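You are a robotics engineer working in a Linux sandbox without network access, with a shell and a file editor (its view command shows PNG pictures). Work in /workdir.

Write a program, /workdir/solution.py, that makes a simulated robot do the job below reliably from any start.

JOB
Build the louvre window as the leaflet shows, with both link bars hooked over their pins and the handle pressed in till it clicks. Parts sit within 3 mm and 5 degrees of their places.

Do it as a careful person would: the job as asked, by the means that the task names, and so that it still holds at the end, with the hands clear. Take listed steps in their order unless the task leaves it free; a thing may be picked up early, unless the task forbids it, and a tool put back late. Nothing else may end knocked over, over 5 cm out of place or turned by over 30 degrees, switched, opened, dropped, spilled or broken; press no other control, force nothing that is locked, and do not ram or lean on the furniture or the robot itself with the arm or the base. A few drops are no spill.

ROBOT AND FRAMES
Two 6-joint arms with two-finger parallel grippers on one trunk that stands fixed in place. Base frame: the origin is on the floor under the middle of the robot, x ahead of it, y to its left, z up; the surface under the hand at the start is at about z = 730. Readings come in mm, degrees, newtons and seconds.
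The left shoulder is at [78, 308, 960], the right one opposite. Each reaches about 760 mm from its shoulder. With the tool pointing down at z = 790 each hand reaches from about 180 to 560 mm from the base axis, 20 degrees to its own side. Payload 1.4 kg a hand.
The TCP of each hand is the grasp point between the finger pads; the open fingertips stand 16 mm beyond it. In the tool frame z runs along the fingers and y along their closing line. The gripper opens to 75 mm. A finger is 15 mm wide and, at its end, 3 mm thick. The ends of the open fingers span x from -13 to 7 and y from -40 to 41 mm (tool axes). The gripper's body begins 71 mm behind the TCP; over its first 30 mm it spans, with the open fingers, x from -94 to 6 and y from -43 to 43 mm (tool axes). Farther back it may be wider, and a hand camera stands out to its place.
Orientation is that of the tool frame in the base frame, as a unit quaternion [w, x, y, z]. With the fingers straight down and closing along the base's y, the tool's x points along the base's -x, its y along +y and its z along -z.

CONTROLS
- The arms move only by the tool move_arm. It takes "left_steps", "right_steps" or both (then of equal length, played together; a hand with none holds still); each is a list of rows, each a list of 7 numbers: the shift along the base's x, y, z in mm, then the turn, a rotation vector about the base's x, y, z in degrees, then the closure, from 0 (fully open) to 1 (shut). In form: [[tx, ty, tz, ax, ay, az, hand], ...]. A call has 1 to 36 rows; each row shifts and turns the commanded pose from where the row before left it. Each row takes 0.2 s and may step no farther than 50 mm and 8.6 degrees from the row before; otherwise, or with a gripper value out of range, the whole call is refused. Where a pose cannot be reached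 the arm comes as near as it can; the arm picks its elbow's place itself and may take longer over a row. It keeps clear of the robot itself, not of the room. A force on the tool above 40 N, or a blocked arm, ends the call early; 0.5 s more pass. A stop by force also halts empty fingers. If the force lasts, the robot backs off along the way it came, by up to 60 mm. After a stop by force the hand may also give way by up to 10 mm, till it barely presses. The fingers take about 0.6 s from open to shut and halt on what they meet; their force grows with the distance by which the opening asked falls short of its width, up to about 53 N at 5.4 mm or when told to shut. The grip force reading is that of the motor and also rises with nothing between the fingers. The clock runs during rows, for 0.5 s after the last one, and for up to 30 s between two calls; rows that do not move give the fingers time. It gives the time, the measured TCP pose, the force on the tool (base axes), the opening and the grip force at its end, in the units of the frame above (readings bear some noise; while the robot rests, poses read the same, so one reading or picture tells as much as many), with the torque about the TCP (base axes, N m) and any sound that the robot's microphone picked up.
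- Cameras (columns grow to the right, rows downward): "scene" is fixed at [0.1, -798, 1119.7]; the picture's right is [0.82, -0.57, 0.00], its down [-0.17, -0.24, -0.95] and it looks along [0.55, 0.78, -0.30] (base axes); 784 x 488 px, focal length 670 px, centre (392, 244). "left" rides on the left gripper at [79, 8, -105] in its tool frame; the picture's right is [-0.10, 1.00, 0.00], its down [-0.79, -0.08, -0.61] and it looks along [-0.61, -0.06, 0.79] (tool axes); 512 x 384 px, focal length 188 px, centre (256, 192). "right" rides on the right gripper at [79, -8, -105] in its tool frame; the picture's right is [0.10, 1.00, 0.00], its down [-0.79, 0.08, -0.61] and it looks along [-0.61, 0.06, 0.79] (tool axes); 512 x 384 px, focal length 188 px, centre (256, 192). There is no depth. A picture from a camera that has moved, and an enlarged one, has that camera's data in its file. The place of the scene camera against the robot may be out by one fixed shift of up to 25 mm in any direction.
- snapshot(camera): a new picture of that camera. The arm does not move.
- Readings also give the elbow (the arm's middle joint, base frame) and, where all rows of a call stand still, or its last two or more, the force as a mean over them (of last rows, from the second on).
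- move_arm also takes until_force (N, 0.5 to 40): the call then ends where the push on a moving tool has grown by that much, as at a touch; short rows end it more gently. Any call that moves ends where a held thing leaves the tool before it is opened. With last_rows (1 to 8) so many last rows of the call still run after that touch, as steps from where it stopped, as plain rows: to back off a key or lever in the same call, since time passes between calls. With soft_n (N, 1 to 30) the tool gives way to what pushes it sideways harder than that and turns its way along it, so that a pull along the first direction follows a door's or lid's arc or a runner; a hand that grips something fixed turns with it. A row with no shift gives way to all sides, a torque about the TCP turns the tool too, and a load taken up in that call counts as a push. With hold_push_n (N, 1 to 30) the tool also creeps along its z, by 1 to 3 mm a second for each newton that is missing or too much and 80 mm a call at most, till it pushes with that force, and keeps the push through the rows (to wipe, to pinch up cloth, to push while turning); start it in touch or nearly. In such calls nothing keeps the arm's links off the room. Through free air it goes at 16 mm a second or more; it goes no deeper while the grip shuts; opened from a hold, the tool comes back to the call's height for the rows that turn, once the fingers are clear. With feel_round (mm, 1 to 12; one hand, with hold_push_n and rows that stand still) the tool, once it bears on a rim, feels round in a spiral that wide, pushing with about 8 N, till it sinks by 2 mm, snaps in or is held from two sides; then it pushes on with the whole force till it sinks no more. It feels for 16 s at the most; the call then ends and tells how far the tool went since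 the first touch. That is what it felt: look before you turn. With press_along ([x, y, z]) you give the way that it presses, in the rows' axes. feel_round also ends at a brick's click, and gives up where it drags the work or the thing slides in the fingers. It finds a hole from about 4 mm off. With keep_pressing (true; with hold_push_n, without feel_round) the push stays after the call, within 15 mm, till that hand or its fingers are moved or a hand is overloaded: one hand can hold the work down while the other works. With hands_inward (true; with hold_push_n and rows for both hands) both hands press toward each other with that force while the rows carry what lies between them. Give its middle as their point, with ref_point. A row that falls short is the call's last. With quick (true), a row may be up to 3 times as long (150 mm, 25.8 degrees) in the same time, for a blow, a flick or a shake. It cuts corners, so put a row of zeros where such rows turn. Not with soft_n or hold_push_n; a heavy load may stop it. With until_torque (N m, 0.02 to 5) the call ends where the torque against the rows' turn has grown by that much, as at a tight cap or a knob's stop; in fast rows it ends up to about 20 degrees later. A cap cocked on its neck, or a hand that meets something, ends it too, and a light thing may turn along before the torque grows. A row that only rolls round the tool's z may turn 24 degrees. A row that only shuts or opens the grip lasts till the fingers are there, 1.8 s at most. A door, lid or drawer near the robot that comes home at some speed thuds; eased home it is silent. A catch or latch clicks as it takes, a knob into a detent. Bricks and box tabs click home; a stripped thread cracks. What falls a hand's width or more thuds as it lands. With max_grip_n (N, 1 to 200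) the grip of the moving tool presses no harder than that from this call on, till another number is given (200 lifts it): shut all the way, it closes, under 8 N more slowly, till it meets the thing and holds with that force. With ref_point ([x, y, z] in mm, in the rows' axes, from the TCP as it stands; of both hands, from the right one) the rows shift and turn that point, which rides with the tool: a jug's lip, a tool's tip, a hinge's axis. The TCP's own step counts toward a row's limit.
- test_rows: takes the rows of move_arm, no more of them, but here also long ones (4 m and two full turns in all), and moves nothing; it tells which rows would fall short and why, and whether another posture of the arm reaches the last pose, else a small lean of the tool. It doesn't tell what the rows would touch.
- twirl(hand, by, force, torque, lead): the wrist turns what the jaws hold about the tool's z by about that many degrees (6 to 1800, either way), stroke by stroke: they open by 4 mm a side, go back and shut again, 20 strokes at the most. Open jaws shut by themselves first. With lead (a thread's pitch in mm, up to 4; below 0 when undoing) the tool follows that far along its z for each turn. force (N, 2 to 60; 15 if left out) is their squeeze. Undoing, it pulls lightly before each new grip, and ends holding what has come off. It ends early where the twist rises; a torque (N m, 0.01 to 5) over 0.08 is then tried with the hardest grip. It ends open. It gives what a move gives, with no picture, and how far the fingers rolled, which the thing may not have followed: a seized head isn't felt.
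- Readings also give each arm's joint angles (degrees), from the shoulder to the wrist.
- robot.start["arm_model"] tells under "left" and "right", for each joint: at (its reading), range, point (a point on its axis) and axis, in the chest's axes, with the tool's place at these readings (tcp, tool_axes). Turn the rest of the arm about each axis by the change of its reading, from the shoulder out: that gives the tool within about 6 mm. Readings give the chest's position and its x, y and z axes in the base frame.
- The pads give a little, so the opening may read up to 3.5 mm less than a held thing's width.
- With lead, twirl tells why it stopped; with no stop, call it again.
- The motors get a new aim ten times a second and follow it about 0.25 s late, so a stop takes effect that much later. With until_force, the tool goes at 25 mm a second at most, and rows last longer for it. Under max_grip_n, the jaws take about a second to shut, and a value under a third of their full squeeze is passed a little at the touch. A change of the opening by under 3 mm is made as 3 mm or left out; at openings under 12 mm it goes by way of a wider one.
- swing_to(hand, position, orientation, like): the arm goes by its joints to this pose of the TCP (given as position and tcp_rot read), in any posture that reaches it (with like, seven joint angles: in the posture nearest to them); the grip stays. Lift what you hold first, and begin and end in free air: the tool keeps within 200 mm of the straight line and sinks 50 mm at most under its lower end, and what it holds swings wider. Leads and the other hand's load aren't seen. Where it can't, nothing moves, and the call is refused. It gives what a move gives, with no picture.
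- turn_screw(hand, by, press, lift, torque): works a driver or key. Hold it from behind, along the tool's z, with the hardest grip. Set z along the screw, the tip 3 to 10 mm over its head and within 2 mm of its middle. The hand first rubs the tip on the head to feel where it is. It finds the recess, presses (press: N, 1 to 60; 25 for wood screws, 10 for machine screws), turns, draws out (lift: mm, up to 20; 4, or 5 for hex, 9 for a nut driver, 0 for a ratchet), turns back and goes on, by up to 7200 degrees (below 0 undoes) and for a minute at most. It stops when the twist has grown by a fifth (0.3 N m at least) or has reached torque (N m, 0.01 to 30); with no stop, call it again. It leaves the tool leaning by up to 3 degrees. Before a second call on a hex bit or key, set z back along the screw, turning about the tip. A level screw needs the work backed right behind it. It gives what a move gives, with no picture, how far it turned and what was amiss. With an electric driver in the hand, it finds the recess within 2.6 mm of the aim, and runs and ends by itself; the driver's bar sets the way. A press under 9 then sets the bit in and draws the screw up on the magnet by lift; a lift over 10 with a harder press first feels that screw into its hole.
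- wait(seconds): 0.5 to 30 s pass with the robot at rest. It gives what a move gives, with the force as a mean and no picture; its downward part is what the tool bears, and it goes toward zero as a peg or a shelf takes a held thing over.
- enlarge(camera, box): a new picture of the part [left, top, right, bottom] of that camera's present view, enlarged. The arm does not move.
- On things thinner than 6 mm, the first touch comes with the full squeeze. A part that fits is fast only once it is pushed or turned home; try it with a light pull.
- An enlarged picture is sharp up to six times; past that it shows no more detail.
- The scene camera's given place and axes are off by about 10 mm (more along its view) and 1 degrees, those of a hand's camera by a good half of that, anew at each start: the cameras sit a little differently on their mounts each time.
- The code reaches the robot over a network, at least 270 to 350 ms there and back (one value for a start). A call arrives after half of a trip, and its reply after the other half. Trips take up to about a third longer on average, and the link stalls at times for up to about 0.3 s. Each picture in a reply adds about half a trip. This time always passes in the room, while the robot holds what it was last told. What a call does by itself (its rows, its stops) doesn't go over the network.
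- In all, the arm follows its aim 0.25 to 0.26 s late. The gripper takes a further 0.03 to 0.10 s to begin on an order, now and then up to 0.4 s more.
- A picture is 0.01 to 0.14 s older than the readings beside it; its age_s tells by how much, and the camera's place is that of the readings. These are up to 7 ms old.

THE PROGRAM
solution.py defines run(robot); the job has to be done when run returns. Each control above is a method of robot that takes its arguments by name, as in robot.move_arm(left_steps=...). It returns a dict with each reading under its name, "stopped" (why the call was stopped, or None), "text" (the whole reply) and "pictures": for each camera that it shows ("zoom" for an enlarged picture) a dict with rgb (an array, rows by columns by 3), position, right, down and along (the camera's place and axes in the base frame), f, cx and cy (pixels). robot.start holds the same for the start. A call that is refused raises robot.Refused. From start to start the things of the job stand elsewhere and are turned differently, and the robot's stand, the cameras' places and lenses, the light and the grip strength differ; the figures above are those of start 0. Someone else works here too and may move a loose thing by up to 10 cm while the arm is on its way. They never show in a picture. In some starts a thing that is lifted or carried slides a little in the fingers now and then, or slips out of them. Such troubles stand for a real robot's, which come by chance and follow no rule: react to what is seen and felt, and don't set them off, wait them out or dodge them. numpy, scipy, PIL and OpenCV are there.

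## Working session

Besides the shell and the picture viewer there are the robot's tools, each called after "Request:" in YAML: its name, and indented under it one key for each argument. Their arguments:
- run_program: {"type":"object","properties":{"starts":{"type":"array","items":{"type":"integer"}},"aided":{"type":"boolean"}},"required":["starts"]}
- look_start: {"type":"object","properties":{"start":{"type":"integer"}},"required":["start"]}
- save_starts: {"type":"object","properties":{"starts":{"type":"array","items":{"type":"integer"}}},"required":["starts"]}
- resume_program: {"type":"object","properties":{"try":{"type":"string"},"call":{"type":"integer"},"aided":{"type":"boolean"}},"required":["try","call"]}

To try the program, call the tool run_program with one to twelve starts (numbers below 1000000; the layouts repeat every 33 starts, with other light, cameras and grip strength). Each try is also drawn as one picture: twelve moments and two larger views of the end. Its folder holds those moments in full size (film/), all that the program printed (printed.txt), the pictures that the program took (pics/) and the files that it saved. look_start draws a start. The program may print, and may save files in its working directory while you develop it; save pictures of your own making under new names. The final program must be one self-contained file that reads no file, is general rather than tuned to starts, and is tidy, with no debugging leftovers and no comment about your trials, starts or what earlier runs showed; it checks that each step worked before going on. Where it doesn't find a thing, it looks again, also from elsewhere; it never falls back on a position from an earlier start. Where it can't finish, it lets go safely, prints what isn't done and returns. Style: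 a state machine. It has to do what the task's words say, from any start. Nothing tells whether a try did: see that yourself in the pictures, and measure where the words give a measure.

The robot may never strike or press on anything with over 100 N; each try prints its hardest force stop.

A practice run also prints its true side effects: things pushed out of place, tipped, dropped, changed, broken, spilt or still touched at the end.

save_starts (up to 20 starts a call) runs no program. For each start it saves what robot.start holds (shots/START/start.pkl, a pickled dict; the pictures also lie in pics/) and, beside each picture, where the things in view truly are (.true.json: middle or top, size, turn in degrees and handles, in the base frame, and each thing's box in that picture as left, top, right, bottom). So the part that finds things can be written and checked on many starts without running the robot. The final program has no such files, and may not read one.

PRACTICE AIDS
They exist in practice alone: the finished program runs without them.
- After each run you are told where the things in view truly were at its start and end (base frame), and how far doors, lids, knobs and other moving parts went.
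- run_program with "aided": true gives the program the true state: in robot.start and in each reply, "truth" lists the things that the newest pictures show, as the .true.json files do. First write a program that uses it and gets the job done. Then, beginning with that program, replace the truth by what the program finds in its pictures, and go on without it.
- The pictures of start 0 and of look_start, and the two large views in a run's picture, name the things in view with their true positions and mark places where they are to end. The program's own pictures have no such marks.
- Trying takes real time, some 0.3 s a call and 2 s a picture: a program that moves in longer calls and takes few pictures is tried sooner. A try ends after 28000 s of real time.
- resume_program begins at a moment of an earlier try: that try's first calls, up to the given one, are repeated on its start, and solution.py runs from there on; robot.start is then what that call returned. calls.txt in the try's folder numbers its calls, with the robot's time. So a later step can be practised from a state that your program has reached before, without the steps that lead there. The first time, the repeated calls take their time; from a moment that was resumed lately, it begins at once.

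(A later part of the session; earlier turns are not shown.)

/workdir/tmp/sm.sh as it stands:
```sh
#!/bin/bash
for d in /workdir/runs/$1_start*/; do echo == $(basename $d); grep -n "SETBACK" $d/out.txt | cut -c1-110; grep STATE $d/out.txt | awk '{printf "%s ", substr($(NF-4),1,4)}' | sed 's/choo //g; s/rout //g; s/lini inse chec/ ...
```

Request:
run_program:
  starts: [63,71,77,61]
  aided: true

```text
start 63: the program ran to its end; ended at 1078 s after 501 calls; force stops 0; side effects: none; picture: runs/030_start63/film.png
truly, at the start (base frame, mm): louvre frame middle [394.0, 140.0, 761.0], turned -95.0 degrees; glass slat middle [412.0, 450.0, 786.0], turned 0.0 degrees; glass slat middle [412.0, 395.0, 786.0], turned 0.0 degrees; glass slat middle [412.0, 340.0, 786.0], turned 0.0 degrees; slat clip middle [280.0, -130.0, 740.0], turned 168.0 degrees; slat clip middle [517.0, -147.0, 744.0], turned -38.0 degrees; slat clip middle [241.0, -189.0, 738.0], turned 39.0 degrees; slat clip middle [385.0, -352.0, 738.0], turned 37.0 degrees; slat clip middle [493.0, -53.0, 742.0], turned 64.0 degrees; slat clip middle [621.0, -141.0, 738.0], turned -164.0 degrees; link bar middle [412.0, -197.0, 748.0], turned -90.0 degrees; link bar middle [412.0, -237.0, 748.0], turned -90.0 degrees; louvre handle middle [504.0, -107.0, 776.0], turned 90.0 degrees; blue mailer left wall top middle [307.0, -426.0, 731.0], turned to 0.0 degrees (shut 90.0, open 0.0); blue mailer left outer wall middle [307.0, -456.0, 731.0], turned to -0.0 degrees (shut 90.0, open 0.0); blue mailer left inner wall middle [307.0, -395.0, 731.0], turned to 0.0 degrees (shut 90.0, open 0.0)
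truly, at the end (base frame, mm): louvre frame middle [394.0, 140.0, 761.0], turned -95.0 degrees; glass slat middle [307.0, 148.0, 789.0], turned -95.0 degrees; glass slat middle [394.0, 139.0, 789.0], turned -95.0 degrees; glass slat middle [482.0, 133.0, 789.0], turned 85.0 degrees; slat clip middle [403.0, 246.0, 780.0], turned 85.0 degrees; slat clip middle [473.0, 27.0, 780.0], turned -95.0 degrees; slat clip middle [316.0, 254.0, 780.0], turned 85.0 degrees; slat clip middle [491.0, 239.0, 780.0], turned 85.0 degrees; slat clip middle [386.0, 33.0, 780.0], turned -95.0 degrees; slat clip middle [298.0, 41.0, 780.0], turned -95.0 degrees; link bar middle [405.0, 255.0, 809.0], turned -95.0 degrees; link bar middle [385.0, 25.0, 809.0], turned -95.0 degrees; louvre handle middle [339.0, 5.0, 815.0], turned 135.0 degrees; blue mailer left inner wall middle [307.0, -395.0, 731.0], turned to 0.0 degrees (shut 90.0, open 0.0); blue mailer left wall top middle [307.0, -426.0, 731.0], turned to 0.0 degrees (shut 90.0, open 0.0); blue mailer left outer wall middle [307.0, -456.0, 731.0], turned to -0.0 degrees (shut 90.0, open 0.0)
truly, parts that move: blue mailer left wall top turns from 90 (shut) to 0 (open) degrees: 0 at the start, 0 to 0 on the way, 0 at the end; blue mailer left outer wall turns from 90 (shut) to 0 (open) degrees: -0 at the start, -0 to -0 on the way, -0 at the end; blue mailer left inner wall turns from 90 (shut) to 0 (open) degrees: 0 at the start, 0 to 0 on the way, 0 at the end; blue mailer left lid wing turns from 90 (shut) to 0 (open) degrees: 0 at the start, 0 to 0 on the way, 0 at the end; blue mailer left back ear turns from 90 (shut) to 0 (open) degrees: 0 at the start, 0 to 0 on the way, 0 at the end; blue mailer tuck flap turns from 90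 (shut) to 0 (open) degrees: -0 at the start, -0 to -0 on the way, -0 at the end; blue mailer left front ear turns from 90 (shut) to 0 (open) degrees: -0 at the start, -0 to -0 on the way, -0 at the end

start 71: the program ran to its end; ended at 1126 s after 497 calls; force stops 0; side effects: none; picture: runs/030_start71/film.png
truly, at the start (base frame, mm): louvre frame middle [464.0, 49.0, 761.0], turned -85.0 degrees; glass slat middle [512.0, 350.0, 786.0], turned 0.0 degrees; glass slat middle [512.0, 295.0, 786.0], turned 0.0 degrees; glass slat middle [512.0, 240.0, 786.0], turned 0.0 degrees; slat clip middle [635.0, -409.0, 738.0], turned 95.0 degrees; slat clip middle [538.0, -216.0, 781.0], turned -27.0 degrees; slat clip middle [582.0, -172.0, 744.0], turned 154.0 degrees; slat clip middle [764.0, -244.0, 738.0], turned -109.0 degrees; slat clip middle [381.0, -164.0, 740.0], turned 150.0 degrees; slat clip middle [307.0, -277.0, 738.0], turned -35.0 degrees; link bar middle [512.0, -297.0, 748.0], turned -90.0 degrees; link bar middle [512.0, -337.0, 748.0], turned -90.0 degrees; louvre handle middle [604.0, -207.0, 776.0], turned 90.0 degrees; blue mailer left front ear middle [324.0, -563.0, 731.0], turned to -0.0 degrees (shut 90.0, open 0.0); blue mailer left inner wall middle [407.0, -495.0, 731.0], turned to 0.0 degrees (shut 90.0, open 0.0); blue mailer left wall top middle [407.0, -526.0, 731.0], turned to 0.0 degrees (shut 90.0, open 0.0)
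truly, at the end (base frame, mm): louvre frame middle [464.0, 49.0, 761.0], turned -85.0 degrees; glass slat middle [552.0, 57.0, 789.0], turned -85.0 degrees; glass slat middle [464.0, 50.0, 789.0], turned -85.0 degrees; glass slat middle [377.0, 40.0, 789.0], turned -85.0 degrees; slat clip middle [367.0, 147.0, 780.0], turned 95.0 degrees; slat clip middle [474.0, -57.0, 780.0], turned -85.0 degrees; slat clip middle [387.0, -65.0, 780.0], turned -85.0 degrees; slat clip middle [562.0, -49.0, 780.0], turned -85.0 degrees; link bar middle [453.0, 163.0, 809.0], turned -84.0 degrees; link bar middle [475.0, -66.0, 809.0], turned -84.0 degrees; louvre handle middle [434.0, -93.0, 815.0], turned 105.0 degrees; blue mailer left inner wall middle [407.0, -495.0, 731.0], turned to 0.0 degrees (shut 90.0, open 0.0); blue mailer left front ear middle [324.0, -563.0, 731.0], turned to -0.0 degrees (shut 90.0, open 0.0); blue mailer left wall top middle [407.0, -526.0, 731.0], turned to 0.0 degrees (shut 90.0, open 0.0); blue mailer left outer wall middle [407.0, -556.0, 731.0], turned to -0.0 degrees (shut 90.0, open 0.0); blue mailer left back ear middle [490.0, -563.0, 731.0], turned to 0.0 degrees (shut 90.0, open 0.0)
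truly, parts that move: blue mailer left front ear turns from 90 (shut) to 0 (open) degrees: -0 at the start, -0 to -0 on the way, -0 at the end; blue mailer left inner wall turns from 90 (shut) to 0 (open) degrees: 0 at the start, 0 to 0 on the way, 0 at the end; blue mailer left wall top turns from 90 (shut) to 0 (open) degrees: 0 at the start, 0 to 0 on the way, 0 at the end; blue mailer left back ear turns from 90 (shut) to 0 (open) degrees: 0 at the start, 0 to 0 on the way, 0 at the end; blue mailer left outer wall turns from 90 (shut) to 0 (open) degrees: -0 at the start, -0 to -0 on the way, -0 at the end; blue mailer left lid wing turns from 90 (shut) to 0 (open) degrees: 0 at the start, 0 to 0 on the way, 0 at the end

start 77: the program ran to its end; ended at 1140 s after 523 calls; force stops 0; side effects: none; picture: runs/030_start77/film.png
truly, at the start (base frame, mm): louvre frame middle [430.0, 86.0, 761.0], turned -82.0 degrees; glass slat middle [462.0, 400.0, 786.0], turned 0.0 degrees; glass slat middle [462.0, 345.0, 786.0], turned 0.0 degrees; glass slat middle [462.0, 290.0, 786.0], turned 0.0 degrees; slat clip middle [472.0, -325.0, 738.0], turned 84.0 degrees; slat clip middle [290.0, -337.0, 738.0], turned -2.0 degrees; slat clip middle [285.0, -240.0, 738.0], turned 124.0 degrees; slat clip middle [546.0, -222.0, 741.0], turned 80.0 degrees; slat clip middle [294.0, -138.0, 738.0], turned 105.0 degrees; slat clip middle [599.0, -188.0, 742.0], turned 97.0 degrees; link bar middle [462.0, -247.0, 748.0], turned -90.0 degrees; link bar middle [462.0, -287.0, 748.0], turned -90.0 degrees; louvre handle middle [554.0, -157.0, 776.0], turned 90.0 degrees; blue mailer left front ear middle [274.0, -513.0, 731.0], turned to -0.0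 degrees (shut 90.0, open 0.0); blue mailer left wall top middle [357.0, -476.0, 731.0], turned to 0.0 degrees (shut 90.0, open 0.0); blue mailer left inner wall middle [357.0, -445.0, 731.0], turned to 0.0 degrees (shut 90.0, open 0.0)
truly, at the end (base frame, mm): louvre frame middle [430.0, 86.0, 761.0], turned -82.0 degrees; glass slat middle [517.0, 98.0, 789.0], turned -82.0 degrees; glass slat middle [343.0, 72.0, 789.0], turned -81.0 degrees; glass slat middle [430.0, 85.0, 789.0], turned -82.0 degrees; slat clip middle [327.0, 179.0, 780.0], turned 98.0 degrees; slat clip middle [358.0, -33.0, 780.0], turned -82.0 degrees; slat clip middle [414.0, 191.0, 780.0], turned 98.0 degrees; slat clip middle [445.0, -20.0, 780.0], turned -82.0 degrees; slat clip middle [502.0, 204.0, 780.0], turned 98.0 degrees; slat clip middle [532.0, -7.0, 780.0], turned -82.0 degrees; link bar middle [414.0, 200.0, 809.0], turned -82.0 degrees; link bar middle [446.0, -29.0, 809.0], turned -82.0 degrees; louvre handle middle [406.0, -58.0, 815.0], turned 128.0 degrees; blue mailer left inner wall middle [357.0, -445.0, 731.0], turned to 0.0 degrees (shut 90.0, open 0.0); blue mailer left wall top middle [357.0, -476.0, 731.0], turned to 0.0 degrees (shut 90.0, open 0.0); blue mailer left outer wall middle [357.0, -506.0, 731.0], turned to -0.0 degrees (shut 90.0, open 0.0)
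truly, parts that move: blue mailer left front ear turns from 90 (shut) to 0 (open) degrees: -0 at the start, -0 to -0 on the way, -0 at the end; blue mailer left wall top turns from 90 (shut) to 0 (open) degrees: 0 at the start, 0 to 0 on the way, 0 at the end; blue mailer left inner wall turns from 90 (shut) to 0 (open) degrees: 0 at the start, 0 to 0 on the way, 0 at the end; blue mailer left outer wall turns from 90 (shut) to 0 (open) degrees: -0 at the start, -0 to -0 on the way, -0 at the end; blue mailer left back ear turns from 90 (shut) to 0 (open) degrees: 0 at the start, 0 to 0 on the way, 0 at the end; blue mailer left lid wing turns from 90 (shut) to 0 (open) degrees: 0 at the start, 0 to 0 on the way, 0 at the end

start 61: the program ran to its end; ended at 1430 s after 598 calls; force stops 0; side effects: none; picture: runs/030_start61/film.png
truly, at the start (base frame, mm): louvre frame middle [400.0, 104.0, 761.0], turned -92.0 degrees; glass slat middle [462.0, 400.0, 786.0], turned 0.0 degrees; glass slat middle [462.0, 345.0, 786.0], turned 0.0 degrees; glass slat middle [462.0, 290.0, 786.0], turned 0.0 degrees; slat clip middle [401.0, -205.0, 781.0], turned 104.0 degrees; slat clip middle [391.0, -98.0, 742.0], turned -98.0 degrees; slat clip middle [521.0, -156.0, 744.0], turned 0.0 degrees; slat clip middle [679.0, -123.0, 738.0], turned -78.0 degrees; slat clip middle [338.0, -157.0, 742.0], turned -88.0 degrees; slat clip middle [545.0, -373.0, 738.0], turned 151.0 degrees; link bar middle [462.0, -247.0, 748.0], turned -90.0 degrees; link bar middle [462.0, -287.0, 748.0], turned -90.0 degrees; louvre handle middle [554.0, -157.0, 776.0], turned 90.0 degrees; blue mailer left inner wall middle [357.0, -445.0, 731.0], turned to 0.0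 degrees (shut 90.0, open 0.0); louvre leaflet middle [685.0, 204.0, 863.0], turned -91.0 degrees; blue mailer left wall top middle [357.0, -476.0, 731.0], turned to 0.0 degrees (shut 90.0, open 0.0)
truly, at the end (base frame, mm): louvre frame middle [400.0, 104.0, 761.0], turned -92.0 degrees; glass slat middle [401.0, 104.0, 789.0], turned -92.0 degrees; glass slat middle [488.0, 101.0, 789.0], turned -92.0 degrees; glass slat middle [313.0, 106.0, 789.0], turned -92.0 degrees; slat clip middle [485.0, -5.0, 780.0], turned -92.0 degrees; slat clip middle [492.0, 208.0, 780.0], turned 88.0 degrees; slat clip middle [397.0, -3.0, 780.0], turned -92.0 degrees; slat clip middle [309.0, 0.0, 780.0], turned -92.0 degrees; slat clip middle [316.0, 213.0, 780.0], turned 88.0 degrees; slat clip middle [404.0, 210.0, 780.0], turned 88.0 degrees; link bar middle [405.0, 219.0, 809.0], turned 88.0 degrees; link bar middle [397.0, -11.0, 809.0], turned -92.0 degrees; louvre handle middle [353.0, -34.0, 815.0], turned 138.0 degrees; blue mailer left inner wall middle [357.0, -445.0, 731.0], turned to 0.0 degrees (shut 90.0, open 0.0); blue mailer left wall top middle [357.0, -476.0, 731.0], turned to 0.0 degrees (shut 90.0, open 0.0); blue mailer left front ear middle [274.0, -513.0, 731.0], turned to -0.0 degrees (shut 90.0, open 0.0)
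truly, parts that move: blue mailer left inner wall turns from 90 (shut) to 0 (open) degrees: 0 at the start, 0 to 0 on the way, 0 at the end; blue mailer left wall top turns from 90 (shut) to 0 (open) degrees: 0 at the start, 0 to 0 on the way, 0 at the end; blue mailer left front ear turns from 90 (shut) to 0 (open) degrees: -0 at the start, -0 to -0 on the way, -0 at the end; blue mailer left back ear turns from 90 (shut) to 0 (open) degrees: 0 at the start, 0 to 0 on the way, 0 at the end; blue mailer left lid wing turns from 90 (shut) to 0 (open) degrees: 0 at the start, 0 to 0 on the way, 0 at the end; blue mailer left outer wall turns from 90 (shut) to 0 (open) degrees: -0 at the start, -0 to -0 on the way, -0 at the end
```

```bash
cd /workdir; tmp/sm.sh 030 | cut -c1-900
```

```text
== 030_start61
319:[1053] SETBACK the clip is not where it was
353:[1149] SETBACK the fingers did not close on the part as they should
600:[1865] SETBACK the part has slipped out
624:[1925] SETBACK an arm was stopped on its way
cali surv sear pick pass OK noti sear pick pass OK noti sear drag sear sear pick pass OK noti sear pick reco sear sear pick reco sear sear pick pass OK noti sear pick pass OK noti sear pick pass pass OK noti pick reco pick lini reco exam OK noti pick OK noti sear pick OK noti pick pass OK noti pick OK noti pick OK noti park 
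[2870]    move right 12 to [ 297.9 -386.
== 030_start63
cali surv pick pass OK noti pick pass OK noti pick pass OK noti drag pick pass pass OK noti pick pass pass OK noti sear pick pass OK noti pick OK noti pick OK noti pick OK noti pick OK noti pick OK noti pick OK noti park 
[2205]    move right 13 to [ 309.2 -385.
== 030_start71
247:[ 819] SETBACK something is in the right hand's way
cali surv pick pass OK noti sear pick pass OK noti pick pass OK noti drag reco drag sear pick pass OK noti drag sear pick pass pass OK noti pick pass OK noti pick OK noti pick OK noti pick OK noti pick OK noti pick OK noti pick OK noti park 
[2268]    move right 10 to [ 286.8 -383.
== 030_start77
271:[ 890] SETBACK the clip can't be made out in the hand
cali surv pick pass OK noti pick pass OK noti sear pick pass OK noti sear pick pass reco exam pass pass OK noti drag sear pick pass OK noti sear pick pass OK noti pick OK noti pick OK noti pick OK noti pick OK noti pick OK noti pick OK noti park 
[2380]    move right 11 to [ 303.1 -383.
```

View /workdir/runs/030_start71/film.png

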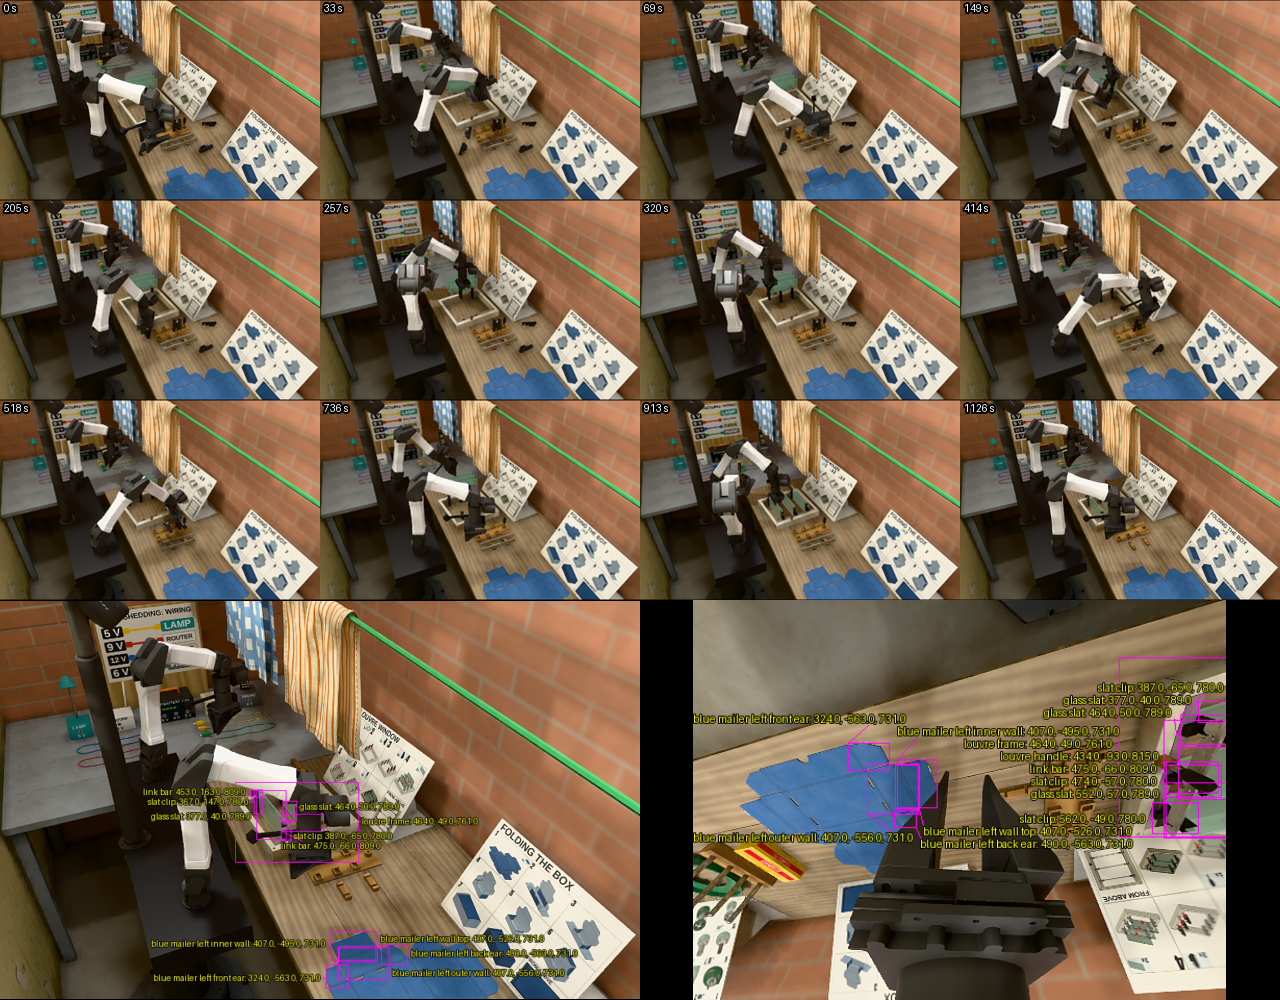

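```bash
cd /workdir && cat build.py && wc -l src/*.py
```

```text
"""python build.py [final] [extra.py]: concatenates src/*.py into solution.py (dev lines end with #DEV)."""
import sys,glob
def text(final=False,extra=()):
    s=''.join(open(f).read() for f in sorted(glob.glob('/workdir/src/[a-z]_*.py')))
    if final: s=''.join(l for l in s.splitlines(True) if not l.rstrip().endswith('#DEV'))
    else: s='import sys; sys.path.insert(0,"/workdir/dev"); import dbg\n'+s.replace("    job = Job(robot)\n    state = job.calibrating\n","")
    return s.rstrip()+'\n'+''.join('\n\n'+open(f).read() for f in extra)
if __name__=='__main__':
    open('/workdir/solution.py','w').write(text('final' in sys.argv,[a for a in sys.argv[1:] if a.endswith('.py')]))
   259 src/a_geometry.py
   102 src/b_models.py
   188 src/c_arm.py
   453 src/d_vision.py
   396 src/e_motion.py
   322 src/f_scene.py
   285 src/g_plans.py
   332 src/h_skills.py
   199 src/i_machine.py
  2536 total
```

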